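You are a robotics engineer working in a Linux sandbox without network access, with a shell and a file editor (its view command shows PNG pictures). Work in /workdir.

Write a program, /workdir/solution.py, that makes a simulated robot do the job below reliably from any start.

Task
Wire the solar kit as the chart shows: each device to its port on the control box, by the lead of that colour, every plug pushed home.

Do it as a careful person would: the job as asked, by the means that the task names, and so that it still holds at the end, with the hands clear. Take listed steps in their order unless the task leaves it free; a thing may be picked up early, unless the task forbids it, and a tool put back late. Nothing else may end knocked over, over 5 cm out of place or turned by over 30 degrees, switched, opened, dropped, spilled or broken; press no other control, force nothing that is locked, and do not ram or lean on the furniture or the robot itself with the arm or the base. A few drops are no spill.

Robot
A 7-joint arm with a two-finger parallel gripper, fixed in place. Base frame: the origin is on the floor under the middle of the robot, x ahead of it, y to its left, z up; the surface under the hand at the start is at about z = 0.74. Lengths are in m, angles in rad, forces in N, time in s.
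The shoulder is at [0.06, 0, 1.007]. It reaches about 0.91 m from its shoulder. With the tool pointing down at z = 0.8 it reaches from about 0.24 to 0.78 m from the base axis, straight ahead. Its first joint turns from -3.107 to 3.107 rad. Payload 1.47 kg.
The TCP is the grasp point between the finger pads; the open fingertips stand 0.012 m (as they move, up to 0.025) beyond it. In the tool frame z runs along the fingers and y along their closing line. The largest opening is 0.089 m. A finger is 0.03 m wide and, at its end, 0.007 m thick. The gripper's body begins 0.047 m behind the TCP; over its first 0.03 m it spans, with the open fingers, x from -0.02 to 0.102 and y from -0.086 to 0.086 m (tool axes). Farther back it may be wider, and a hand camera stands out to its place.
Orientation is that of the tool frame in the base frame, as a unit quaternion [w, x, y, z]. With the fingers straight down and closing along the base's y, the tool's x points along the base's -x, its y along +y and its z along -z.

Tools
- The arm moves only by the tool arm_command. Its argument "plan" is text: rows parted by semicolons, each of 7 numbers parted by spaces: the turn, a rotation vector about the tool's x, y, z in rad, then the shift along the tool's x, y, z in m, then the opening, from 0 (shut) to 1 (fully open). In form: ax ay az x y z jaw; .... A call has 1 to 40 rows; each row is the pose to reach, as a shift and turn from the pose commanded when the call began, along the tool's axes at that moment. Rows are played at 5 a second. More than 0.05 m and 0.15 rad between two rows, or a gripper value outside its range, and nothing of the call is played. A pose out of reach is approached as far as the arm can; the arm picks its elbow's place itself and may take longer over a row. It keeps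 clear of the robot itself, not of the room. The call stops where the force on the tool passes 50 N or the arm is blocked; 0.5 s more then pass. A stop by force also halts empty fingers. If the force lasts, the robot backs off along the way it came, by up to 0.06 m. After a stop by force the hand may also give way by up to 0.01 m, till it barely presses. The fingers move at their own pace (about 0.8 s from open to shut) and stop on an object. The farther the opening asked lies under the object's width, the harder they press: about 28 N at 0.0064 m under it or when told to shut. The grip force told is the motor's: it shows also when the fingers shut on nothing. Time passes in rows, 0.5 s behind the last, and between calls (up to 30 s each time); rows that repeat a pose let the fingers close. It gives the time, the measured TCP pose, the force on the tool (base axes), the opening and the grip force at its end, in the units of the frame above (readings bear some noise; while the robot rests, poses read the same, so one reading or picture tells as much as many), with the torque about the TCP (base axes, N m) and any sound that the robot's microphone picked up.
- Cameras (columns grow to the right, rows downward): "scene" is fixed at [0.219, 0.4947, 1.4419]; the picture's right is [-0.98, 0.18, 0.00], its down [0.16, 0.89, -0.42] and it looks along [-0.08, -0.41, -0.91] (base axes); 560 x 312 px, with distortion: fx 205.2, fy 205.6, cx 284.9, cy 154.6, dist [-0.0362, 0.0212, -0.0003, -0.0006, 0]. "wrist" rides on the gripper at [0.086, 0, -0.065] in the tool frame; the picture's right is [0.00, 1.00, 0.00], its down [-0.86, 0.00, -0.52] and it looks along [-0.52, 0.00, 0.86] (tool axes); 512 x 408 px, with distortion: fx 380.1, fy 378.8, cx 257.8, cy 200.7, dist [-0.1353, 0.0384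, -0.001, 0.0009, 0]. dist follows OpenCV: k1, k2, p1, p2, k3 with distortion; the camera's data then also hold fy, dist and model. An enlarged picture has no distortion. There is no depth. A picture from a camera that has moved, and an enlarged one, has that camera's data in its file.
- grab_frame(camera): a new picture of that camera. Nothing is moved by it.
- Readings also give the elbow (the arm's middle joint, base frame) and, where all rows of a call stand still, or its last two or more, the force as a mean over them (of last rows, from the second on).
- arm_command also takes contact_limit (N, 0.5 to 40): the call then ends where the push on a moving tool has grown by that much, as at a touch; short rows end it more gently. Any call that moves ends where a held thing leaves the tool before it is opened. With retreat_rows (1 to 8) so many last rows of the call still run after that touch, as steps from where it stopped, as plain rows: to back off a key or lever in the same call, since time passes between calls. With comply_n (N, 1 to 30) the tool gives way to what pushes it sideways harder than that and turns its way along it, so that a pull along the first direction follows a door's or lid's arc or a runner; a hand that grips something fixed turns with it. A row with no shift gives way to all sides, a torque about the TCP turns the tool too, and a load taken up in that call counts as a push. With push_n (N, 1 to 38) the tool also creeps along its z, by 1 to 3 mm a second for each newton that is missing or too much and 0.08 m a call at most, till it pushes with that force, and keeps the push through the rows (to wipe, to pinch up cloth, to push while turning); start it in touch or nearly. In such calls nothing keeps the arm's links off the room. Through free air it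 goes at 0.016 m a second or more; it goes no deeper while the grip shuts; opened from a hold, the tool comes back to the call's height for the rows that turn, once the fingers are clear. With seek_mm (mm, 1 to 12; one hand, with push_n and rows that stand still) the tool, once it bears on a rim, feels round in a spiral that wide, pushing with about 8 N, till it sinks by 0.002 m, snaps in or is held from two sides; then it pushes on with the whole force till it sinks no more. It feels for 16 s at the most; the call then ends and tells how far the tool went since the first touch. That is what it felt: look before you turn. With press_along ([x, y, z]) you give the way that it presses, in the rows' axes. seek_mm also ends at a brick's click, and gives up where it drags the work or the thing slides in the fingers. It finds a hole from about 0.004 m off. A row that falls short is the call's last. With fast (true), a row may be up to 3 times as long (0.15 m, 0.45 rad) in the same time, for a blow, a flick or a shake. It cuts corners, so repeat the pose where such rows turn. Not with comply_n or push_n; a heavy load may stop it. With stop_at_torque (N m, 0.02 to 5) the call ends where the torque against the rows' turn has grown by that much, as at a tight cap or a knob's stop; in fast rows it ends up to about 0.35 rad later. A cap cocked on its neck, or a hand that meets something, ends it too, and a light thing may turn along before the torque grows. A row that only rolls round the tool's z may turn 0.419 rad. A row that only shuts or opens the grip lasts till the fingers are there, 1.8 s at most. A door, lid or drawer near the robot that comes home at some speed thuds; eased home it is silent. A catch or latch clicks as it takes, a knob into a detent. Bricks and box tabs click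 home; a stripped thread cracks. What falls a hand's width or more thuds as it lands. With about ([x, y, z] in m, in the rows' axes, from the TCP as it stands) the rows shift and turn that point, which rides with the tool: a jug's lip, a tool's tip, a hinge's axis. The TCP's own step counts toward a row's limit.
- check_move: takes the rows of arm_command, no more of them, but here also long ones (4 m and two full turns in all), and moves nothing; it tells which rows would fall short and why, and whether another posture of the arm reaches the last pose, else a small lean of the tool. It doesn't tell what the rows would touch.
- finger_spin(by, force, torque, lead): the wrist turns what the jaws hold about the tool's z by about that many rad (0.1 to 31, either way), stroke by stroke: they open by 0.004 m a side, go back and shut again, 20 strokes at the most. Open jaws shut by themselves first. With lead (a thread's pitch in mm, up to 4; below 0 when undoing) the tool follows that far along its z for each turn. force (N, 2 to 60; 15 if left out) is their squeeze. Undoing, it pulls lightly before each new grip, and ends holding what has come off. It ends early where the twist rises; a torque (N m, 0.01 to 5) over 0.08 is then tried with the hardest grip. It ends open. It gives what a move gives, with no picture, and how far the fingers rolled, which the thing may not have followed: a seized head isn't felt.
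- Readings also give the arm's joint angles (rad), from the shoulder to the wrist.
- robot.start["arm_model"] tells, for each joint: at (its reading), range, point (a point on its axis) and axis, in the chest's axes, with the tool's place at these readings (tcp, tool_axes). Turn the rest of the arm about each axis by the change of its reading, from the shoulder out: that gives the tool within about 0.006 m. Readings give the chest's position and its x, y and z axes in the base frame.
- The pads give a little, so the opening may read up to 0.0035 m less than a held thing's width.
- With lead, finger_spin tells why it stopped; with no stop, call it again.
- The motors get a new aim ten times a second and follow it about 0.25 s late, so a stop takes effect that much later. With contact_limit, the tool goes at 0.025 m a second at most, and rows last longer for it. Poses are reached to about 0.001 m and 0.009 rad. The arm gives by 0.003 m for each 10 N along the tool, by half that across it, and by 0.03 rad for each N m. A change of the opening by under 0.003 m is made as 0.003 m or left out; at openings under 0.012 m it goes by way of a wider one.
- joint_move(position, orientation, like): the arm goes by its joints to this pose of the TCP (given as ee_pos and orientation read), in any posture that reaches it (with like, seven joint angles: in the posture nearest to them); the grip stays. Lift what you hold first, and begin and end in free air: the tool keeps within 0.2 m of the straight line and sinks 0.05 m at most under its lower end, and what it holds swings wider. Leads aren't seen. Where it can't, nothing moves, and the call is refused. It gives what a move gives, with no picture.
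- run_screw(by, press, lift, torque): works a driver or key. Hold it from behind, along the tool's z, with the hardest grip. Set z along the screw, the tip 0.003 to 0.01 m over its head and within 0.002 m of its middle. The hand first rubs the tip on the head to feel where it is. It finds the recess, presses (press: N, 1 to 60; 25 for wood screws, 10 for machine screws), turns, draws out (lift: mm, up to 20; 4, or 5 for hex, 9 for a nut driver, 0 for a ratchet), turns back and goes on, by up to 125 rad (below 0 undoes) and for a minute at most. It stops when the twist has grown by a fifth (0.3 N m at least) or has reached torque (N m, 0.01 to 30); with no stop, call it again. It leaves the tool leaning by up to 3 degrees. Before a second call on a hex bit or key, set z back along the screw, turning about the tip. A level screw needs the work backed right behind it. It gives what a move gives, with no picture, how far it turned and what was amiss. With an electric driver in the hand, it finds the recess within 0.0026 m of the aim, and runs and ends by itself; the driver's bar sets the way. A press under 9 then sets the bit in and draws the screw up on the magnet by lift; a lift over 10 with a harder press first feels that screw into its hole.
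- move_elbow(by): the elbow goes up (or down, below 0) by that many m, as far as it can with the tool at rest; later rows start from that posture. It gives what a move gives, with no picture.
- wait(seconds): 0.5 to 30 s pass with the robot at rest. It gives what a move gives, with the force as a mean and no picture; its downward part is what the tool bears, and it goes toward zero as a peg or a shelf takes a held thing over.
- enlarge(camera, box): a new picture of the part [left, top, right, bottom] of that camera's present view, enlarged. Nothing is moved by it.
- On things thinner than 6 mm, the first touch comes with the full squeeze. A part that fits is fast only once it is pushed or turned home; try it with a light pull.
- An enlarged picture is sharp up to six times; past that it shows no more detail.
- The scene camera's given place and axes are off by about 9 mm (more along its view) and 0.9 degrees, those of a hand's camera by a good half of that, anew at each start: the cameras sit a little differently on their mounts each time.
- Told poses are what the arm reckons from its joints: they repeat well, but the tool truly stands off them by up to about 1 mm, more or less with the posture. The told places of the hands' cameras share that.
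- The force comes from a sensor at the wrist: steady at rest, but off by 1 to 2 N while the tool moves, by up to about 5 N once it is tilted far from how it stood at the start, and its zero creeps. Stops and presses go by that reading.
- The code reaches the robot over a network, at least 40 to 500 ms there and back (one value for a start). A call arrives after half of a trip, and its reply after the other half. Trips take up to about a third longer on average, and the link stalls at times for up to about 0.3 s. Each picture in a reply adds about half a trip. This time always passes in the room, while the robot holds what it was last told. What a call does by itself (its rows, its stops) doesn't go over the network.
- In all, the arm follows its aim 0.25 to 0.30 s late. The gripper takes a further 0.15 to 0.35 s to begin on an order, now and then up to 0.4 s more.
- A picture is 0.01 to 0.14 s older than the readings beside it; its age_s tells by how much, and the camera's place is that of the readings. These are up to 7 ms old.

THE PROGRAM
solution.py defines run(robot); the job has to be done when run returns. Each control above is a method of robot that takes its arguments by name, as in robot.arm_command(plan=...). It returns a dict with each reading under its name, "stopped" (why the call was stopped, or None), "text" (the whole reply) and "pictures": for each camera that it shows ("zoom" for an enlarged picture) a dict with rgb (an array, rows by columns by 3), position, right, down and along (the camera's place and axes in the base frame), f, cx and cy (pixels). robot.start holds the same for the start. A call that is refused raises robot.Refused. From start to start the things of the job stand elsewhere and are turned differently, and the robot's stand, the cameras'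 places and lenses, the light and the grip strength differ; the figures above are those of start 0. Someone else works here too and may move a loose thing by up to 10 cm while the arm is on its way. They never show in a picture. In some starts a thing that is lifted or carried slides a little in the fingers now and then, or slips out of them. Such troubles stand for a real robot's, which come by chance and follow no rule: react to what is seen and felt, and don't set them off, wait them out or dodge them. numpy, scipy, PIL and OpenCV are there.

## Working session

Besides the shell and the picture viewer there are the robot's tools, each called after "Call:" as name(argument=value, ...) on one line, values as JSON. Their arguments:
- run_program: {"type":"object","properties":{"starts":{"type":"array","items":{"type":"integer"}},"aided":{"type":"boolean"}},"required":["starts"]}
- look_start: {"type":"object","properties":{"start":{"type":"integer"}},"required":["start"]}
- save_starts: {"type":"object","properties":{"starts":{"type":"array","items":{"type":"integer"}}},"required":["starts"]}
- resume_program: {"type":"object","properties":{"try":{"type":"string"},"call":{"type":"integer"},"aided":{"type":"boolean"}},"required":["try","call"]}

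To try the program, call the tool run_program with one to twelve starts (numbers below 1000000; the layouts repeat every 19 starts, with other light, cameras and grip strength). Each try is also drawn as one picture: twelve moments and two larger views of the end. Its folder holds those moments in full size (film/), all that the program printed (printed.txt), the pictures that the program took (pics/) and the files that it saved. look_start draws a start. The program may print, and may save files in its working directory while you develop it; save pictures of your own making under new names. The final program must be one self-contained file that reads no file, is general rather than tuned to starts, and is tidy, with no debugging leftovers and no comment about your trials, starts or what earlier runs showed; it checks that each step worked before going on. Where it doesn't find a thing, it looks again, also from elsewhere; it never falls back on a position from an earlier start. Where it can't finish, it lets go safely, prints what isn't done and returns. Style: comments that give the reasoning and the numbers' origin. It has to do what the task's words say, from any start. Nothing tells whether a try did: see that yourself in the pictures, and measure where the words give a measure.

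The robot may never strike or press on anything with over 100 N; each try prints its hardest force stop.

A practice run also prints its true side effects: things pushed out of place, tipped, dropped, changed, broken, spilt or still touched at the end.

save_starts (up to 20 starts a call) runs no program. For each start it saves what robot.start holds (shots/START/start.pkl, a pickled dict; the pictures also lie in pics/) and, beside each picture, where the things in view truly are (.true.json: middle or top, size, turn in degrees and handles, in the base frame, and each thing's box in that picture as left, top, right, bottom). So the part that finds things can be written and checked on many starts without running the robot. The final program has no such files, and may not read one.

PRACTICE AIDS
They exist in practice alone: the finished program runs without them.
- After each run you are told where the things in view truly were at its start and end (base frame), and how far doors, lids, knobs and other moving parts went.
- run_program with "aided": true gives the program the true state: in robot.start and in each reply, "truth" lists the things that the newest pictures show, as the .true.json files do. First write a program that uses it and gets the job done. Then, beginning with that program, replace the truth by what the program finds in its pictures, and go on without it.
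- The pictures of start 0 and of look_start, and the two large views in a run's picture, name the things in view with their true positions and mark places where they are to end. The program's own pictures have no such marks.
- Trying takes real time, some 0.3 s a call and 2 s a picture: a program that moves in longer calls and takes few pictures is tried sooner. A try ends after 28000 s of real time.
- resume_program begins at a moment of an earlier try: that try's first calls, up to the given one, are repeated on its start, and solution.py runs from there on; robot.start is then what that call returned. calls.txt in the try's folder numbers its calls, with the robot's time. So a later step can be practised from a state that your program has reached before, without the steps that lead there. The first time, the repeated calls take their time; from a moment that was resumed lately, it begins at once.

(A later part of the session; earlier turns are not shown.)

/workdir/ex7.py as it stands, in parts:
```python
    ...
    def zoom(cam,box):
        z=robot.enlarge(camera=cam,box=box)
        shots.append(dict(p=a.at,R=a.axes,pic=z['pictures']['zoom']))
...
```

```bash
cd /workdir && cat src/see.py
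```

```text
class Picture:
    """A picture with its camera; mount is the camera's shift and turn from where it is told to be."""

    def __init__(self, data, mount=np.zeros(6)):
        self.data, self.rgb = data, data['rgb']
        self.height, self.width = self.rgb.shape[:2]
        told = Rotation.from_matrix(np.array([data['right'], data['down'], data['along']]).T).as_matrix()
        self.c, self.R = data['position'] + told @ mount[:3], told @ turn(mount[3:])
        self.K = np.array([[data['f'], 0, data['cx']], [0, data.get('fy', data['f']), data['cy']], [0, 0, 1.0]])
        self.dist = np.array(data.get('dist', np.zeros(5)), float)

    def rays(self, pixels):
        flat = cv2.undistortPoints(np.array(pixels, float).reshape(-1, 1, 2), self.K, self.dist).reshape(-1, 2)
        return unit(np.c_[flat, np.ones(len(flat))] @ self.R.T)

    def on_level(self, pixels, z):
        rays = self.rays(pixels)
        return self.c + rays * ((z - self.c[2]) / rays[:, 2:])

    def pixels(self, points):
        local = (np.asarray(points) - self.c) @ self.R
        x, y = (np.clip(local[..., k] / np.maximum(local[..., 2], 1e-3), -2, 2) for k in (0, 1))
        k1, k2, p1, p2, k3 = self.dist
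        r2 = x * x + y * y
        radial = 1 + r2 * (k1 + r2 * (k2 + r2 * k3))
        u = x * radial + 2 * p1 * x * y + p2 * (r2 + 2 * x * x)
        v = y * radial + 2 * p2 * x * y + p1 * (r2 + 2 * y * y)
        return np.stack([self.K[0, 0] * u + self.K[0, 2], self.K[1, 1] * v + self.K[1, 2]], -1)

    def sample(self, points):
        """The colours at a grid of points, and which of them lie in the picture."""
        uv = self.pixels(points).astype(np.float32)
        inside = (uv > 0).all(-1) & (uv < (self.width - 1, self.height - 1)).all(-1)
        return cv2.remap(self.rgb, uv[..., 0], uv[..., 1], cv2.INTER_CUBIC).astype(np.float32), inside


def hull(pixels):
    return cv2.convexHull(np.asarray(pixels, np.float32))[:, 0]


def block(x, y, z):
    return np.array(list(itertools.product(x, y, z)), float)


def find_box(picture):
    """(overlap, middle of the port face, heading into that face) of the best orange box outline."""
    hue, sat, value = cv2.split(cv2.cvtColor(cv2.GaussianBlur(picture.rgb, (0, 0), 0.7).astype(np.float32),
                                             cv2.COLOR_RGB2HSV))
    orange = ((hue > 17) & (hue < 31.5) & (sat > 0.64) & (value > 45)).astype(np.uint8)
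    count, labels, stats, _ = cv2.connectedComponentsWithStats(cv2.morphologyEx(orange, cv2.MORPH_OPEN, np.ones((2, 2))))
    corners = block((-BOX[0] / 2, BOX[0] / 2), (-BOX[1] / 2, BOX[1] / 2), (TABLE, TABLE + BOX[2]))
    best = (0.0, None, None)
    for k in 1 + np.argsort(-stats[1:, cv2.CC_STAT_AREA])[:5]:
        seen = hull(np.argwhere(labels == k)[:, ::-1])
        middle = picture.on_level(seen.mean(0), TABLE + BOX[2] / 2)[0]
        if stats[k, cv2.CC_STAT_AREA] < 100 or not 0.3 < np.hypot(*middle[:2]) < 1.0:
            continue

        def miss(x):
            model = hull(picture.pixels(corners @ turn(UP * x[2]).T + (x[0], x[1], 0)))
            both = cv2.intersectConvexConvex(model, seen)[0]
            return 1 - both / (cv2.contourArea(model) + cv2.contourArea(seen) - both)

        facing = np.arctan2(middle[1], middle[0])
        for yaw in facing + np.array([-0.5, 0, 0.5]):
            x = np.array([*middle[:2], yaw])
            fit = minimize(miss, x, method='Nelder-Mead', options=dict(
                initial_simplex=[x, *(x + np.diag([0.02, 0.02, 0.2]))], xatol=5e-4, fatol=1e-3))
            if 1 - fit.fun > best[0] and abs(fit.x[2] - facing) < 1.1:
                best = (1 - fit.fun, np.array([*fit.x[:2], SOCKET_LEVEL]) - heading(fit.x[2]) * BOX[0] / 2, fit.x[2])
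    return best


def ruler(half, step):
    return np.arange(-int(half / step), int(half / step) + 1) * step


@dataclass
class Spot:
    """Something that looks like a socket in a picture."""
    score: float
    picture: Picture
    pixel: np.ndarray
    usb: bool
    ground: np.ndarray          # the colour of the face around it
    shade: float                # the face's brightness over that of the rim, which is the same grey on all sockets

    def place(self, level=SOCKET_LEVEL):
        return self.picture.on_level(self.pixel, level)[0]

    def kind(self):
        """What the face around the socket looks like."""
        redness = np.log((self.ground[0] + 1) / (self.ground[1] + 1))
        if self.usb:
            return 'brown' if redness > 0.3 and self.shade < 0.8 else None
        return 'teal' if redness < -0.22 else None if redness > 0.35 else 'dark' if self.shade < 0.42 else 'pale'


def socket_spots(picture, middle, yaw, usb, reach):
    """Places that look like a socket on the upright face through `middle`, within reach (sideways, up) of it.

    Each patch of the face is explained as an even ground, a hole and a rim; the score is the share of the
    patch's contrast that hole and rim account for. The best comes first.
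    """
    pixel = np.linalg.norm(middle - picture.c) / picture.K[0, 0]
    step = np.clip(pixel * 0.7, 0.0002, 0.0005)
    x, y = np.meshgrid(ruler(0.0105 if usb else 0.007, step), ruler(0.007, step))
    edge = np.maximum(np.abs(x) - 0.00655, np.abs(y) - 0.0028) if usb else np.hypot(x, y) - 0.00325
    hole, outer = (cv2.GaussianBlur(np.clip((d - edge) / step + 0.5, 0, 1), (0, 0), 0.9 * pixel / step)
                   for d in (0, 0.00065))
    window = edge < 0.0037
    basis, upper = np.linalg.qr(np.stack([np.ones_like(x), hole, outer - hole], -1)[window])
    a, b = np.meshgrid(ruler(reach[0] + x.max(), step), ruler(reach[1] + y.max(), step))
    grid = middle + a[..., None] * left_of(yaw) + b[..., None] * UP
    rgb, inside = picture.sample(grid)
    grey = cv2.GaussianBlur(rgb.mean(2), (0, 0), 0.5 * pixel / step).astype(float)

    def swept(image, weights):
        kernel = np.zeros(x.shape)
        kernel[window] = weights
        return cv2.filter2D(image, -1, kernel)

    parts = np.stack([swept(grey, column) for column in basis.T], -1)
    contrast = swept(grey ** 2, 1) - parts[..., 0] ** 2
    ground, dark, rim = np.moveaxis(parts @ np.linalg.inv(upper).T, -1, 0)
    score = (parts[..., 1:] ** 2).sum(-1) / (contrast + window.sum() * 0.5)
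    peak = (score == cv2.dilate(score, np.ones(x.shape))) & (swept(inside.astype(float), 1) > window.sum() - 1)
    peak &= (np.abs(a) <= reach[0]) & (np.abs(b) <= reach[1]) & (dark < 0.5 * np.maximum(rim, 0)) & (rim > dark) & (score > 0.25)
    spots = []
    for i, j in np.argwhere(peak):
        near = score[i - 1:i + 2, j - 1:j + 2]
        dx, dy = ((s[0] - s[2]) / (2 * (s[0] - 2 * s[1] + s[2]) - 1e-12) for s in (near[1], near[:, 1]))
        place = grid[i, j] + (dx * left_of(yaw) + dy * UP) * step
        patch = cv2.getRectSubPix(rgb, x.shape[::-1], (int(j), int(i)))
        spots.append(Spot(score[i, j], picture, picture.pixels(place), usb, np.median(patch[edge > 0.0015], 0),
                          ground[i, j] / max(ground[i, j] + rim[i, j], 1)))
    return sorted(spots, key=lambda spot: -spot.score)


def tint(rgb):
    logs = np.log(np.maximum(rgb, 0) + 4)
    return logs[..., ::2] - logs[..., 1:2], logs.mean(-1)


def share(chroma, light, colour):
    """From 0 to 1: how much of each pixel is this lead. Chroma and light are given relative to the wood."""
    size = np.hypot(*TINTS[colour])
    a, b = np.float32(TINTS[colour] / size)
    along, across = chroma[..., 0] * a + chroma[..., 1] * b, np.abs(chroma[..., 0] * b - chroma[..., 1] * a)
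    part = np.clip((along / size - 0.2) / 0.5, 0, 1) * np.clip((0.17 + 0.3 * along - across) / 0.1, 0, 1)
    if colour == 'white':
        return part * np.clip((light - 0.05) / 0.3, 0, 1) * (along < 2 * size)
    return part * np.clip((light + 1.7) / 0.3, 0, 1)


def plug_shape(colour):
    """A plug's body and its strain relief as two convex point sets; x runs towards the pin."""
    def ring(x, radius):
        angles = np.linspace(0, 2 * np.pi, 20, endpoint=False)
        return np.c_[np.full(20, x), radius * np.cos(angles), radius * np.sin(angles)]

    y, z = plug_width(colour) / 2, plug_height(colour) / 2
    body = (block((-HALF_BODY, HALF_BODY), (-y, y), (-z, z)) if colour == USB_LEAD
            else np.vstack([ring(-HALF_BODY, y), ring(HALF_BODY, y)]))
    return body, np.vstack([ring(-HALF_BODY, 0.004), ring(-HALF_BODY - 0.01, 0.003)])


def fit_plug(picture, colour, wood, pose, spread):
    """Fits a plug's outline to a close picture. pose(x) gives its middle and axes, spread how far x may stray from 0.

    Returns x and the share of the outline's area that disagrees with the picture.
    """
    body, relief = plug_shape(colour)

    def depth(parts, x, pixels):
        middle, axes = pose(x)
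        depths = []
        for part in parts:
            corners = hull(picture.pixels(middle + part @ axes.T)).astype(float)
            inward = unit(np.roll(corners, -1, 0) - corners)[:, ::-1] * (-1, 1)
            depths.append((pixels @ inward.T - (corners * inward).sum(1)).min(1))
        return np.max(depths, 0)

    x = np.zeros(len(spread))
    millimetre = 0.001 * picture.K[0, 0] / np.linalg.norm(pose(x)[0] - picture.c)
    chroma, light = tint(cv2.GaussianBlur(picture.rgb.astype(np.float32), (0, 0), 1.2))
    # Between the fingers or under the hand, a white plug is only about as bright as the open wood.
    seen = share(chroma - wood[:2], light - wood[2] + (0.9 if colour == 'white' else 0.5), colour)
    stride = max(1, int(millimetre / 3))
    grid = np.mgrid[:picture.width:stride, :picture.height:stride].reshape(2, -1).T
    cord = block((-HALF_BODY - 0.008, -0.05), (-0.005, 0.005), (-0.008, 0.004))
    for band, blur in ((5, 0.8), (2, 0.2)):
        pixels = grid[(depth((body, relief), x, grid) > -band * millimetre) & (depth((cord,), x, grid) < 0)]
        if len(pixels) < 50:
            return x, 1.0
        wanted = cv2.GaussianBlur(seen, (0, 0), blur * millimetre)[pixels[:, 1], pixels[:, 0]]

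        def drawn(x):
            return 0.5 + 0.5 * np.tanh(depth((body, relief), x, pixels) / (1.4 * blur * millimetre))

        x = least_squares(lambda x: np.r_[(drawn(x) - wanted) * 4 * stride / millimetre, x / spread], x,
                          x_scale=spread, ftol=1e-3, max_nfev=12).x
    return x, np.abs(drawn(x) - wanted).sum() / max(drawn(x).sum(), 1)
```

```bash
cd /workdir && cat src/table.py && cat t11.py && cat sheet.py
```

```text
@dataclass
class Plug:
    """A plug that lies on the table."""
    colour: str
    middle: np.ndarray
    yaw: float                  # where its pin points
    score: float


class TableMap:
    """The table in front of the devices as seen from above, 1 mm to the cell, with a layer for each lead."""
    STEP, FRONT, RIGHT, SHAPE = 0.001, -0.37, -0.52, (380, 1000)

    def __init__(self, origin, yaw, is_open):
        self.axes = np.array([heading(yaw), left_of(yaw)])
        self.corner = at_level(origin, TABLE + 0.005) + (self.FRONT, self.RIGHT) @ self.axes
        self.cells = self.corner + np.moveaxis(np.indices(self.SHAPE), 0, -1) * self.STEP @ self.axes
        self.open = is_open(self.cells)
        self.range = np.full(self.SHAPE, np.inf)
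        self.layers = {colour: np.zeros(self.SHAPE, np.float32) for colour in TINTS}
        self.wood = None

    def paste(self, picture, fingers):
        """Takes over what this picture shows from nearer than those before it; fingers are outlines that hide it."""
        rgb, inside = picture.sample(self.cells)
        hidden = np.zeros((picture.height, picture.width), np.uint8)
        for outline in fingers:
            cv2.fillConvexPoly(hidden, outline.astype(np.int32), 1)
        uv = picture.pixels(self.cells).astype(np.float32)
        inside &= self.open & (cv2.remap(hidden, uv[..., 0], uv[..., 1], cv2.INTER_NEAREST) == 0)
        if inside.sum() < 1000:
            return
        chroma, light = tint(cv2.GaussianBlur(rgb, (0, 0), 0.7))
        typical = np.median(np.c_[chroma[inside], light[inside]], 0)
        if self.wood is None:
            self.wood = typical
        # The wood's own brightness is taken from the surroundings, since the arm's shadow lies across it.
        ground = cv2.medianBlur(np.uint8(np.where(inside, light, typical[2]) * 45), 71) / np.float32(45)
        distance = np.linalg.norm(self.cells - picture.c, axis=-1)
        better = inside & (distance < self.range + 0.02)
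        self.range[better] = distance[better]
        for colour, layer in self.layers.items():
            layer[better] = share(chroma[better] - self.wood[:2], (light - ground)[better], colour)

    def read(self, layer, points):
        index = (points - self.corner) @ self.axes.T / self.STEP
        return map_coordinates(layer, np.moveaxis(index, -1, 0), order=1)

    def others(self, colour):
        return np.max([layer for name, layer in self.layers.items() if name != colour], 0)

    def plugs(self, colour):
        """The plugs of that colour, best first: a body with a cord behind it and nothing of its colour around it."""
        own, side = self.layers[colour], plug_width(colour) / 2
        covered = np.maximum(own, 0.6 * self.others(colour))
        nose = HALF_BODY + (PIN if colour == USB_LEAD else 0)     # the USB shell is as bright as the body
        body, tail = patch((-0.013, 0.013), side - 0.001), patch((-0.036, -0.015), 0.001)
        around = ((0.5, patch((-0.013, 0.013), side + 0.004, side + 0.0015)),
                  (0.4, patch((nose + 0.002, nose + 0.007), side)),
                  (0.3, patch((-0.023, -0.016), side + 0.001, 0.0055)))

        def score(middle, yaw):
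            return (self.read(covered, placed(body, middle, yaw)).mean(-1)
                    + 0.45 * self.read(covered, placed(tail, middle, yaw)).mean(-1)
                    - sum(weight * self.read(own, placed(part, middle, yaw)).mean(-1) for weight, part in around))

        fill = cv2.GaussianBlur(own, (0, 0), 4)[::3, ::3]
        seeds = np.argwhere(fill > 0.52)
        seeds = self.cells[::3, ::3][tuple(seeds[np.argsort(-fill[tuple(seeds.T)])[:300]].T)]
        yaws = np.linspace(-np.pi, np.pi, 32, endpoint=False)
        scores = np.array([score(seeds, np.full(len(seeds), yaw)) for yaw in yaws])
        found = []
        while scores.size and scores.max() > 0.8 and len(found) < 4:
            k, i = np.unravel_index(scores.argmax(), scores.shape)
            x = np.array([*seeds[i, :2], yaws[k]])
            fit = minimize(lambda x: -score(at_level(x, 0), x[2]), x, method='Nelder-Mead', options=dict(
                initial_simplex=[x, *(x + np.diag([0.002, 0.002, 0.08]))], xatol=1e-3, fatol=1e-3))
            plug = Plug(colour, at_level(fit.x, TABLE + plug_height(colour) / 2), wrap(fit.x[2]), -fit.fun)
            scores[:, i] = 0
            scores[:, (np.abs((seeds - plug.middle) @ heading(plug.yaw)) < 0.026)
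                   & (np.abs((seeds - plug.middle) @ left_of(plug.yaw)) < side + 0.002)] = 0
            found.append(plug)
        return sorted((plug for plug in found if plug.score > 0.95), key=lambda plug: -plug.score)

    def trace(self, colour, point, yaw, length):
        """Follows a cord from a point on, also under other cords. Returns its points, 4 mm apart."""
        ridge = cv2.GaussianBlur(self.layers[colour], (0, 0), 1.5)
        ridge = np.maximum(ridge, 0.35 * cv2.GaussianBlur(self.others(colour), (0, 0), 1.5))
        # Arcs 24 mm long, which may set off a little askew; a cord bends no tighter than a radius of 13 mm.
        askew, bend = (a.ravel() for a in np.meshgrid(np.linspace(-0.3, 0.3, 7), np.linspace(-0.3, 0.3, 13)))
        turns = askew[:, None] + bend[:, None] * np.arange(0.5, 6)
        points = [np.array(point)]
        while len(points) * CORD < length:
            steps = CORD * np.stack([np.cos(yaw + turns), np.sin(yaw + turns), 0 * turns], -1)
            value = self.read(ridge, points[-1] + steps.cumsum(1)).mean(1) - 0.15 * np.abs(askew) - 0.2 * np.abs(bend)
            k = value.argmax()
            if value[k] < 0.22:
                break
            points.append(points[-1] + steps[k, 0])
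            yaw += askew[k] + bend[k]
        return np.array(points)


def patch(along, outer, inner=0.0):
    """Points 2 mm apart or less that fill a strip on either side of the x axis."""
    x = np.linspace(*along, int((along[1] - along[0]) / 0.002) + 2)
    y = np.linspace(inner, outer, int((outer - inner) / 0.002) + 2)
    return block(x, np.unique(np.r_[-y, y]), (0,))


def placed(points, middle, yaw):
    """Points given along and across a heading, for one place or for many."""
    cos, sin = np.cos(yaw)[..., None], np.sin(yaw)[..., None]
    x, y = points[:, 0], points[:, 1]
    return np.asarray(middle)[..., None, :] + np.stack([x * cos - y * sin, x * sin + y * cos, 0 * x * cos], -1)
for f in ('head','dev','arm','see','table'): exec(open(f'src/{f}.py').read())
import json
out=[]
COL={'yellow':(255,220,0),'red':(255,40,40),'blue':(60,100,255),'green':(0,220,60),'white':(255,255,255)}
for s in (0,1,3,6):
    D=pickle.load(open(f'runs/013_start{s}/shots.pkl','rb')); c,yaw=D['c'],D['yaw']
    t0=time.time(); M=TableMap(c,yaw,lambda P:(P-c)@heading(yaw)<0)
    for nm,d in D['shots']:
        if nm=='table': M.paste(Picture(d),[])
    t1=time.time()
    im=np.clip(sum(M.layers[k][...,None]*np.array(COL[k]) for k in COL)*0.7,0,255).astype(np.uint8)
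    px=lambda P:tuple(int(x) for x in ((P-M.corner)@M.axes.T/M.STEP)[::-1])
    sc=[]
    for k in COL:
        for p in M.plugs(k):
            sc.append('%s%.2f'%(k[0],p.score)); cv2.arrowedLine(im,px(p.middle),px(p.middle+heading(p.yaw)*0.03),(255,0,255),1)
            for q in M.trace(k,p.middle-heading(p.yaw)*0.024,p.yaw+np.pi,0.22): cv2.circle(im,px(q),0,(0,255,255),-1)
    print(s,sc,round(t1-t0,2),round(time.time()-t1,2),M.wood)
    out.append(im[::-1,::-1])
cv2.imwrite('v/a.png',np.vstack([np.hstack(out[:2]),np.hstack(out[2:])])[:,:,::-1])
for s in (0,1,2,3,5,6):
    D=pickle.load(open(f'runs/013_start{s}/shots.pkl','rb')); c,yaw=D['c'],D['yaw']; n=heading(yaw); l=left_of(yaw); res=[]
    for (nm,d),v in zip([x for x in D['shots'] if x[0]=='row'],(-0.36,-0.2,0,0.22)):
        if v==0: continue
        for usb in (False,True):
            for du in (-0.06,-0.02,0.02,0.06):
                res+=socket_spots(Picture(d),c+l*v+n*du,yaw,usb,(0.14,0.02))
    res=[r for r in sorted(res,key=lambda r:-r.score) if abs((r.place()-c)@l)>0.11]
    print(s,' || '.join(k+' '+' '.join('%.2f@%.2f'%(r.score,(r.place()-c)@l) for r in [r for r in res if r.kind()==k][:(5 if k=='pale' else 3)]) for k in ('brown','teal','dark','pale')))
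import sys, cv2, numpy as np
# sheet.py ncols width files...
nc=int(sys.argv[1]); W=int(sys.argv[2]); fs=sys.argv[3:]; w=W//nc; h=int(w*0.8); g=[]
for f in fs:
    i=cv2.imread(f); k=min(w/i.shape[1],h/i.shape[0]); i=cv2.resize(i,None,fx=k,fy=k,interpolation=cv2.INTER_AREA)[:h,:w]
    i=(255*(i/255.)**0.75).astype(np.uint8)
    c=np.zeros((h,w,3),np.uint8); c[:i.shape[0],:i.shape[1]]=i
    cv2.putText(c,f.split('/')[-1][:-4],(4,14),0,0.45,(0,255,255),1); g.append(c)
while len(g)%nc: g.append(np.zeros((h,w,3),np.uint8))
cv2.imwrite('/workdir/v/a.png',np.vstack([np.hstack(g[k:k+nc]) for k in range(0,len(g),nc)]))
```

```bash
cd /workdir && wc -l ex*.py t*.py && cat ex12.py && echo ------- && cat t9.py | head -80
```

```text
   13 ex1.py
   21 ex10.py
   21 ex11.py
   34 ex12.py
   33 ex2.py
   18 ex3.py
   37 ex4.py
   17 ex5.py
   21 ex6.py
   28 ex7.py
   31 ex8.py
   26 ex9.py
    6 t1.py
   29 t10.py
   29 t11.py
   32 t2.py
   27 t3.py
   31 t4.py
   18 t5.py
   16 t6.py
   12 t7.py
    6 t8.py
   13 t9.py
  519 total
import json
def run(robot):
    a=Arm(robot)
    a.gap=lambda P: np.minimum(P[:,2]-0.74,np.minimum(np.maximum(0.56-P[:,0],P[:,2]-1.0),0.65-P[:,0])).min()
    def plugs(name):
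        g=robot.grab_frame(camera='scene')
        T=sorted([(t['centre'],t['yaw'],t['tilt']) for t in g['truth'] if t['name']==name],key=lambda t:-t[0][0]); log('  ',name,T); return T
    def view(X):
        a.reach(*a.facing(np.array(X),a_yaw(),-0.2,0.25,0.1)); robot.grab_frame(camera='wrist')
    def a_yaw(): return np.arctan2(-a.R[1,0],-a.R[0,0])
    def low(p,R,jaw): return p+UP*(0.74-hand_points(p,R,jaw)[:,2].min())
    def touch(p,R,jaw):
        a.move([(p+UP*0.012,R)],jaw=jaw); a.move([(p-UP*0.004,R)],contact_limit=3); log('   touch',a.at-p,a.force,a.p-a.at)
    # rake
    c,y,_=plugs('yellow plug')[0]; yaw=np.radians(y+90); d=heading(yaw); left=heading(yaw+np.pi/2)
    view(c)
    R=tool(yaw,0,0.6); edge=np.array(c)-d*0.04+left*0.007; edge[2]=0.74
    p=edge-R@[0,-0.007,0.025]
    a.reach(p+UP*0.12-left*0.02,R,[(p,R)]); a.grip(0); a.move([(p+UP*0.04,R)]); touch(p,R,0)
    a.move([(a.at+UP*0.001,R)]); log(a.force); robot.grab_frame(camera='wrist')
    a.move([(a.p-left*0.045,R)],step=0.01); log(a.force); robot.grab_frame(camera='wrist'); a.move([(a.p+left*0.01+UP*0.004,R),(a.p+left*0.01+UP*0.1,R)])
    view(c); plugs('yellow plug')
    # rolled grasp
    for name,k,roll,back,clear,jaw in (('green plug',0,0.35,0,0.0,0.022),('red plug',0,0,0,0.0043,0.028),('blue plug',0,0,0.05,0.0,0.02),('white plug',0,0,0.12,0.0,0.02)):
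        c,y,_=plugs(name)[k]; yaw=np.radians(y+90); d=heading(yaw); left=heading(yaw+np.pi/2)
        R=tool(yaw,0,roll); c=np.array(c)-d*back
        p=low(c-R@[0,0,0.023],R,jaw)+UP*clear
        a.reach(p+UP*0.1,R,[(p,R)])
        if clear: a.move([(p+UP*0.012,R)],jaw=jaw); a.move([(p,R)],contact_limit=3)
        else: touch(p,R,jaw); a.move([(a.at+UP*0.0003,R)])
        a.grip(0); log('   opening',a.opening,a.force); robot.grab_frame(camera='wrist')
        a.move([(a.p+UP*0.04,R)],step=0.02); log('   opening',a.opening); robot.grab_frame(camera='wrist'); plugs(name)
        R=tool(yaw); to=a.p+np.array([-0.06 if name[0]=='g' else 0,0,0])-d*0.04
        a.move([(to,R),(to*[1,1,0]+UP*0.771,R)],step=0.02); a.grip(jaw); a.move([(a.p+UP*0.1,R)]); robot.grab_frame(camera='wrist'); plugs(name)
-------
for f in ('head','dev','arm','see'): exec(open(f'src/{f}.py').read())
for s in (0,1,5,6):
    D=pickle.load(open(f'runs/013_start{s}/shots.pkl','rb')); c,yaw=D['c'],D['yaw']; n=heading(yaw); l=heading(yaw+np.pi/2)
    print('start',s); t0=time.time()
    for (nm,d),v in zip([x for x in D['shots'] if x[0]=='row'],(-0.36,-0.2,0,0.22)):
        P=Picture(d); res=[]
        for usb in (0,1):
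            for du in (-0.06,-0.02,0.02,0.06):
                for sc,px,col,ratio in socket_spots(P,c+l*v+n*du,yaw,usb,(0.14,0.02)):
                    X=P.on_level(px,SOCKET_LEVEL)[0]-c
                    if sc>0.4: res.append((X@l,X@n,usb,sc,np.log(col[0]/col[1]),col[1],ratio))
        print('  ',' | '.join('%.3f %.3f %d s%.2f rg%.1f g%.0f r%.1f'%r for r in sorted(res)))
    print(time.time()-t0)
```

View /workdir/start0/pics/000_scene.png

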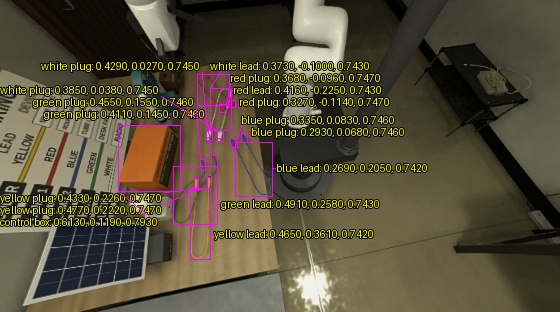

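View /workdir/v/a.png

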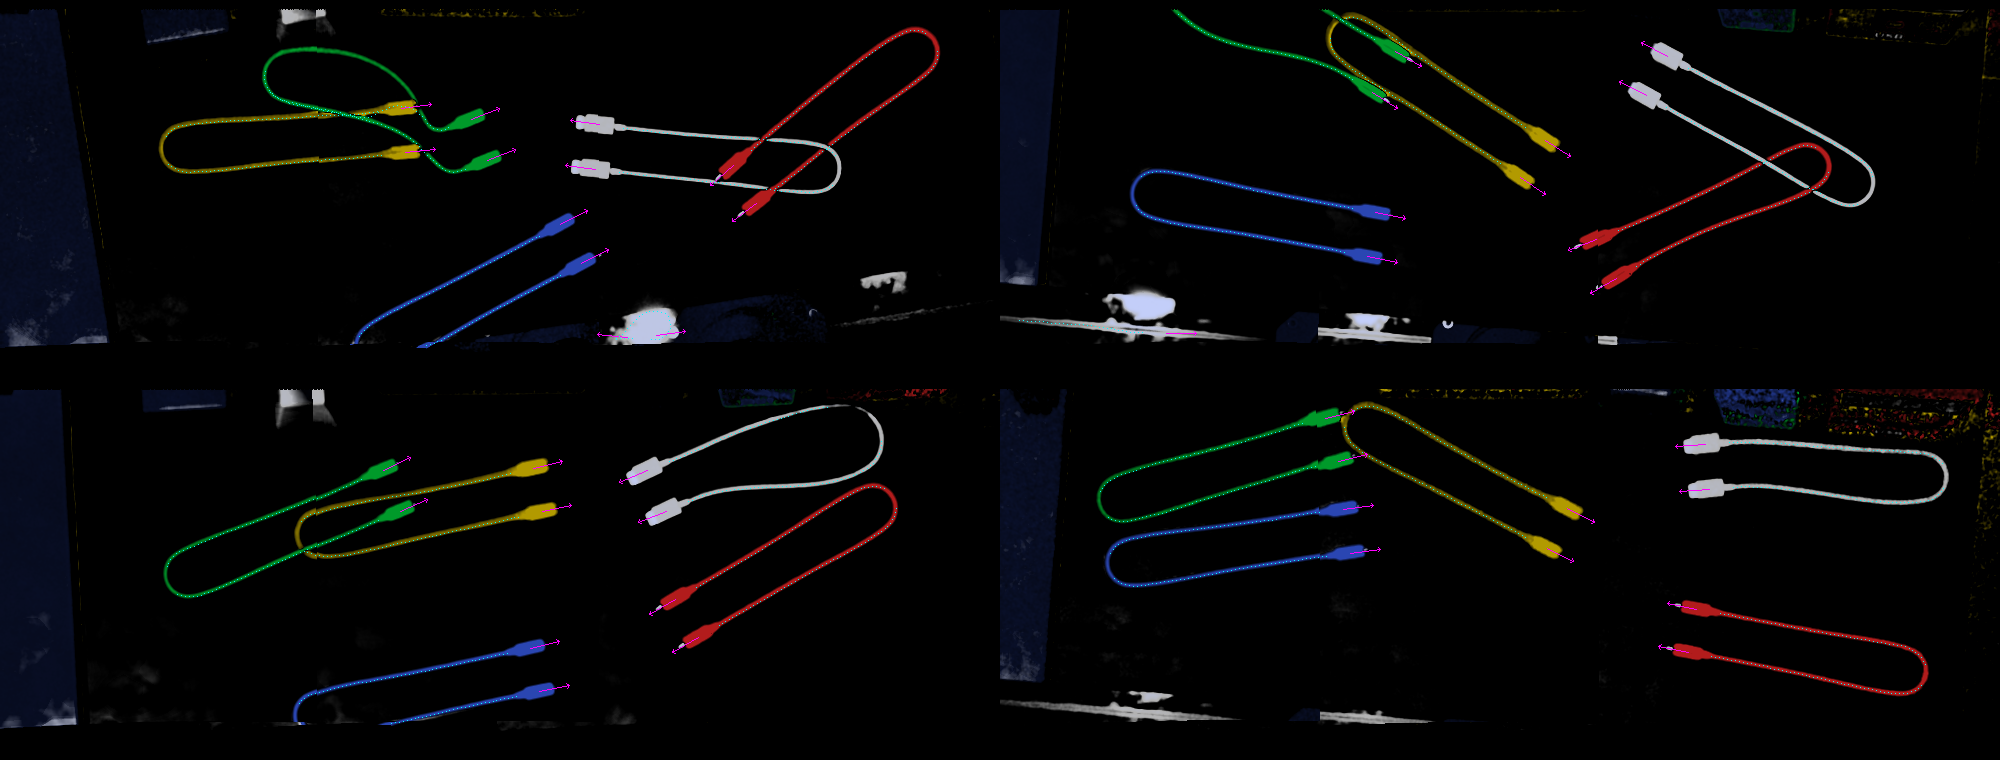

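```bash
cd /workdir && cat ex10.py && echo ---- && cat ex7.py && echo ---- && cat t10.py && ls runs/013_start0 runs/013_start0/pics | head -50
```

```text
def run(robot):
    a=Arm(robot)
    def grab(name):
        d=robot.grab_frame(camera='wrist')['pictures']['wrist']; shots.append((name,d)); return Picture(d)
    shots=[]
    sc,c,yaw=find_box(Picture(robot.start['pictures']['scene']))
    az=np.arctan2(c[1],c[0])
    a.reach(heading(az)*0.36+UP*1.12,tool(az,0.0))
    sc,c,yaw=find_box(grab('box')); log('box',sc,c,yaw)
    n=heading(yaw); l=heading(yaw+np.pi/2)
    def gap(P):
        u=(P-c)@n
        return np.minimum(P[:,2]-0.74,np.minimum(np.maximum(-u,P[:,2]-1.0),0.1-u)).min()
    a.gap=gap
    for v in (0.25,0.0,-0.3):
        t=c+l*v-n*0.2; t[2]=0.74
        a.reach(*a.facing(t,yaw,-0.25,0.44,0.2)); grab('table')
    for v in (-0.36,-0.2,0.0,0.22):
        a.reach(*a.facing(c+l*v,yaw,0.3,0.28,0.0)); grab('row')
    a.reach(c-n*0.22+UP*0.28,tool(yaw,0.75)); grab('chart')
    pickle.dump(dict(shots=shots,c=c,yaw=yaw),open('shots.pkl','wb'))
----
def run(robot):
    np.set_printoptions(precision=4,suppress=True,linewidth=150)
    a=Arm(robot); shots=[]
    sc=Pic(robot.start['pictures']['scene'])
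    def zoom(cam,box):
        z=robot.enlarge(camera=cam,box=box)
        shots.append(dict(p=a.at,R=a.axes,pic=z['pictures']['zoom']))
    # hand broadside to the scene camera
    p=np.array([0.47,0.15,1.0]); v=unit(p+[0,0,0.08]-sc.c)
    for k,yv in enumerate((v,)):
        z=unit(-UP-yv*(-UP@yv)); 
        for sgn in (1,-1):
            y=yv*sgn; R=np.c_[np.cross(y,z),y,z]
            if a.reach(p,R):
                a.grip(0.013)
                u,w=sc.proj(p-z*0.08); zoom('scene',[int(u-110),int(w-62),int(u+110),int(w+62)]); 
                u,w=sc.proj(p); zoom('scene',[int(u-45),int(w-25),int(u+45),int(w+25)]); break
    a.grip(0.089)
    # along the row
    for pos,yaw,lean in (((0.45,0.0,1.0),0.0,0.3),((0.45,0.3,1.0),0,0.3),((0.55,-0.12,1.08),1.4,0.35),((0.52,0.2,1.05),-1.4,0.35),((0.45,-0.2,1.0),0,0.3),((0.55,0.1,1.08),1.4,0.2)):
        if a.reach(pos,tool(yaw,lean)):
            g=robot.grab_frame(camera='wrist'); shots.append(dict(p=a.at,R=a.axes,pic=g['pictures']['wrist']))
    # plugs from straight above and from the tip
    for c,yaw in (((0.429,0.027,0.745),np.radians(76)),((0.335,0.083,0.7465),np.radians(-71))):
        for dy,lean in ((0,-0.54),(np.pi/2,0.2),(np.pi,0.3)):
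            R=tool(yaw+dy,lean); along=R@np.array([-0.52,0,0.86]); cam=np.array(c)-along*0.2
            if a.reach(cam-R@np.array([0.086,0,-0.065]),R): zoom('wrist',[192,150,320,252])
    pickle.dump(shots,open('shots.pkl','wb'))
----
for f in ('head','dev','arm','see'): exec(open(f'src/{f}.py').read())
import json,collections
np.set_printoptions(precision=2)
acc=collections.defaultdict(list); W=[]
def ch(c): c=np.log(c+4); return np.stack([c[...,0]-c[...,1],c[...,2]-c[...,1],c.mean(-1)],-1)
for s in range(19):
    d=pickle.load(open(f'shots/{s}/start.pkl','rb')); P=Picture(d['pictures']['wrist'])
    T=json.load(open(f'shots/{s}/pics/000_wrist.true.json'))['things']
    F=ch(cv2.GaussianBlur(P.rgb.astype(np.float32),(0,0),0.8))
    for t in T:
        if 'plug' not in t['name']: continue
        u,v=P.pixels(np.array(t['centre'])).astype(int)
        if not(25<u<487 and 25<v<260): continue
        A=F[v-25:v+26,u-25:u+26].reshape(-1,3); w=np.median(A,0)
        dd=np.linalg.norm((A-w)[:,:2],axis=1)+((A-w)[:,2] if 'white' in t['name'] else 0)
        acc[t['name']].append(np.median(A[np.argsort(-dd)[:130]],0)-w); W.append(w)
for k,v in acc.items(): v=np.array(v); print(k,len(v),np.median(v,0),v.min(0),v.max(0))
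W=np.array(W); print('wood',np.median(W,0),W.min(0),W.max(0))
out=[]
for s in (0,1,3,6):
    D=pickle.load(open(f'runs/013_start{s}/shots.pkl','rb')); c,yaw=D['c'],D['yaw']; n=heading(yaw); l=heading(yaw+np.pi/2)
    u,v=np.meshgrid(np.arange(0.05,-0.40,-0.001),np.arange(0.5,-0.55,-0.001),indexing='ij')
    G=c+u[...,None]*n+v[...,None]*l; G[...,2]=0.744
    best=np.full(u.shape,9.); im=np.zeros(u.shape+(3,))
    for nm,d in D['shots']:
        if nm!='table': continue
        P=Picture(d); rgb,ins=P.sample(G); dist=np.linalg.norm(G-P.c,axis=-1); m=ins&(dist<best); im[m]=rgb[m]; best[m]=dist[m]
    out.append(np.clip(im,0,255).astype(np.uint8))
cv2.imwrite('v/a.png',np.vstack([np.hstack(out[:2]),np.hstack(out[2:])])[:,:,::-1])
runs/013_start0:
calls.txt
film
film.png
pics
printed.txt
shots.pkl
solution.py

runs/013_start0/pics:
000_scene.json
000_scene.png
000_wrist.json
000_wrist.png
002_wrist.json
002_wrist.png
004_wrist.json
004_wrist.png
007_wrist.json
007_wrist.png
009_wrist.json
009_wrist.png
015_wrist.json
015_wrist.png
018_wrist.json
018_wrist.png
020_wrist.json
020_wrist.png
022_wrist.json
022_wrist.png
025_wrist.json
025_wrist.png
```

```bash
cd /workdir && python3 sheet.py 4 1600 $(ls runs/013_start1/pics/*.png | head -16) && python3 -c "
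import json;d=json.load(open('shots/0/pics/000_scene.true.json'));print(type(d));print(d[:3] if isinstance(d,list) else d)" | cut -c1-900
```

```text
<class 'dict'>
{'time_s': 0.0, 'things': [{'name': 'yellow lead', 'centre': [0.465, 0.361, 0.742], 'corners': [[0.434, 0.247, 0.746], [0.479, 0.244, 0.746], [0.49, 0.458, 0.742], [0.456, 0.461, 0.742]], 'top_z': 0.746, 'box': [190, 188, 210, 259]}, {'name': 'yellow plug', 'centre': [0.433, 0.226, 0.747], 'size': [0.013, 0.013, 0.048], 'yaw': 176.0, 'tilt': 90, 'foot_top_z': [0.74, 0.753], 'box': [207, 175, 211, 188]}, {'name': 'yellow plug', 'centre': [0.477, 0.222, 0.747], 'size': [0.013, 0.013, 0.048], 'yaw': 176.0, 'tilt': 90, 'foot_top_z': [0.74, 0.753], 'box': [194, 177, 198, 190]}, {'name': 'red lead', 'centre': [0.416, -0.225, 0.743], 'corners': [[0.338, -0.133, 0.747], [0.449, -0.321, 0.742], [0.476, -0.305, 0.742], [0.38, -0.115, 0.748]], 'top_z': 0.748, 'box': [197, 74, 229, 105]}, {'name': 'red plug', 'centre': [0.327, -0.114, 0.747], 'size': [0.013, 0.013, 0.048], 'yaw': 29.0, 'tilt': 89, '
```

View /workdir/v/a.png

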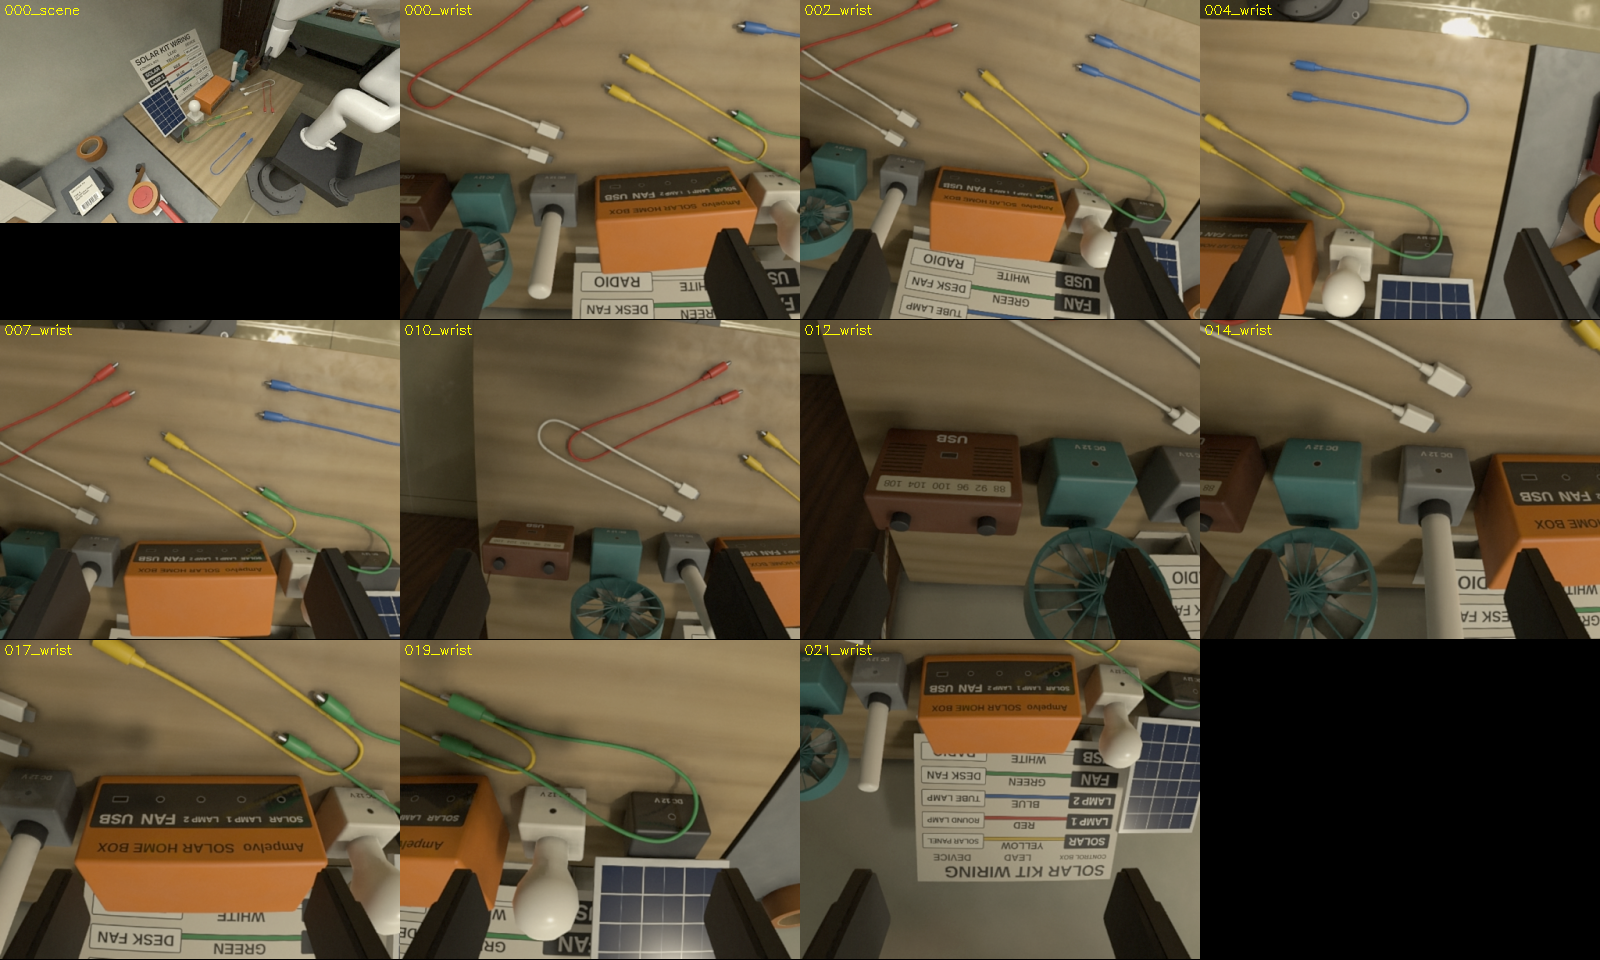

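```bash
cd /workdir && for f in $(ls runs/0*/pics/*zoom.json | tail -2); do echo $f; cut -c1-600 $f | tr -d ' \n' | cut -c1-600; echo; done; d=$(dirname $(ls runs/0*/pics/*zoom.json | tail -1)); ls $d | tail -12; cat $(ls $d/*wrist.json | tail -1) | tr -d ' \n' | cut -c1-600; echo; python3 - <<'E'
import json
for s in (0,1,2,3):
    for t in json.load(open(f'shots/{s}/pics/000_scene.true.json'))['things']:
        if 'box' in t['name']: print(t)
E
```

```text
runs/014_start0/pics/077_zoom.json
{"position":[0.219,0.4947,1.4419],"right":[-0.9837,0.1798,0.0],"down":[0.163,0.8919,-0.4219],"along":[-0.0758,-0.415,-0.9067],"f":202.1,"cx":284.5,"cy":154.3,"age_s":0.041}

runs/014_start0/pics/081_zoom.json
{"position":[0.219,0.4947,1.4419],"right":[-0.9837,0.1798,0.0],"down":[0.163,0.8919,-0.4219],"along":[-0.0758,-0.415,-0.9067],"f":202.1,"cx":284.5,"cy":154.3,"age_s":0.066}

067_zoom.json
067_zoom.png
069_zoom.json
069_zoom.png
072_zoom.json
072_zoom.png
074_zoom.json
074_zoom.png
077_zoom.json
077_zoom.png
081_zoom.json
081_zoom.png
{"position":[0.3282,-0.038,1.119],"right":[0.0016,1.0,-0.0013],"down":[0.8562,-0.0006,0.5166],"along":[0.5166,-0.0019,-0.8562],"f":380.1,"cx":257.8,"cy":200.7,"fy":378.8,"dist":[-0.1353,0.0384,-0.001,0.0009,0],"model":"radial","age_s":0.038}

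{'name': 'control box', 'centre': [0.613, 0.119, 0.793], 'size': [0.21, 0.11, 0.105], 'yaw': -99.0, 'tilt': 0, 'foot_top_z': [0.74, 0.845], 'box': [118, 125, 180, 191]}
{'name': 'control box', 'centre': [0.605, 0.129, 0.793], 'size': [0.21, 0.11, 0.105], 'yaw': -85.0, 'tilt': 0, 'foot_top_z': [0.74, 0.845], 'box': [272, 105, 323, 162]}
{'name': 'control box', 'centre': [0.587, 0.073, 0.793], 'size': [0.21, 0.11, 0.105], 'yaw': -92.0, 'tilt': 0, 'foot_top_z': [0.74, 0.845], 'box': [90, 167, 154, 245]}
```

```bash
cd /workdir && python3 - <<'E'
import glob,json
n=0
for f in sorted(glob.glob('runs/0*/pics/*zoom.json')):
    d=json.load(open(f))
    if abs(d['position'][2]-1.44)>0.1 and n<4 and ('008' in f or '009' in f or '010' in f or '007' in f): print(f,d); n+=1
E
grep -n enlarge runs/009_start0/calls.txt runs/010_start0/calls.txt | head -5; grep -n "zoom\|enlarge" ex[1-6].py | head
```

```text
runs/003_start0/pics/007_zoom.json {'position': [0.3559, 0.2809, 0.9116], 'right': [0.0001, 1.0, -0.0025], 'down': [0.6265, 0.0019, 0.7795], 'along': [0.7794, -0.0016, -0.6265], 'f': 953.4, 'cx': 260.9, 'cy': 258.1, 'age_s': 0.047}
runs/003_start0/pics/010_zoom.json {'position': [0.356, 0.1204, 0.9114], 'right': [-0.0005, 1.0, -0.0013], 'down': [0.6262, 0.0013, 0.7796], 'along': [0.7796, -0.0004, -0.6262], 'f': 953.4, 'cx': 260.9, 'cy': 258.1, 'age_s': 0.029}
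runs/005_start0/pics/010_zoom.json {'position': [0.3677, 0.1199, 0.8964], 'right': [-0.0008, 1.0, 0.0003], 'down': [0.6642, 0.0003, 0.7475], 'along': [0.7475, 0.0008, -0.6642], 'f': 953.4, 'cx': 260.9, 'cy': 258.1, 'age_s': 0.02}
runs/006_start0/pics/008_zoom.json {'position': [0.3005, 0.1791, 0.8236], 'right': [0.9457, 0.3251, -0.0015], 'down': [0.262, -0.7595, 0.5956], 'along': [0.1924, -0.5636, -0.8034], 'f': 1321.5, 'cx': 241.0, 'cy': -190.0, 'age_s': 0.026}
runs/009_start0/calls.txt:3:3 4.4 s enlarge
runs/009_start0/calls.txt:4:4 4.6 s enlarge
runs/009_start0/calls.txt:19:19 28.1 s enlarge
runs/009_start0/calls.txt:21:21 30.5 s enlarge
runs/009_start0/calls.txt:23:23 32.8 s enlarge
ex1.py:10:        z=robot.enlarge(camera='wrist',box=[156,100,356,260]); a.save(f'z{i}',z)
ex1.py:11:        if i==0: print(z['text'],{k:(v.shape if k=='rgb' else v) for k,v in z['pictures']['zoom'].items()})
ex2.py:30:    z=robot.enlarge(camera='wrist',box=[0,0,512,408]); print(z['text'],'real %.1f'%(time.time()-T0))
ex2.py:31:    z=robot.enlarge(camera='wrist',box=[0,0,100,400]); print(z['text'],z['pictures']['zoom']['rgb'].shape,'real %.1f'%(time.time()-T0))
ex2.py:32:    z=robot.enlarge(camera='scene',box=[0,0,280,156]); print(z['text'],z['pictures']['zoom']['rgb'].shape,'real %.1f'%(time.time()-T0))
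ex3.py:3:    def snap(zoom=None):
ex3.py:4:        g=robot.grab_frame(camera='wrist'); d=dict(p=a.at,R=a.axes,pic=g['pictures']['wrist'],truth=g.get('truth'),zooms=[])
ex3.py:5:        for b in zoom or []:
ex3.py:6:            d['zooms'].append(robot.enlarge(camera='wrist',box=b)['pictures']['zoom'])
ex4.py:8:        z=robot.enlarge(camera=cam,box=[int(u-half),int(v-half*0.8),int(u+half),int(v+half*0.8)])
```

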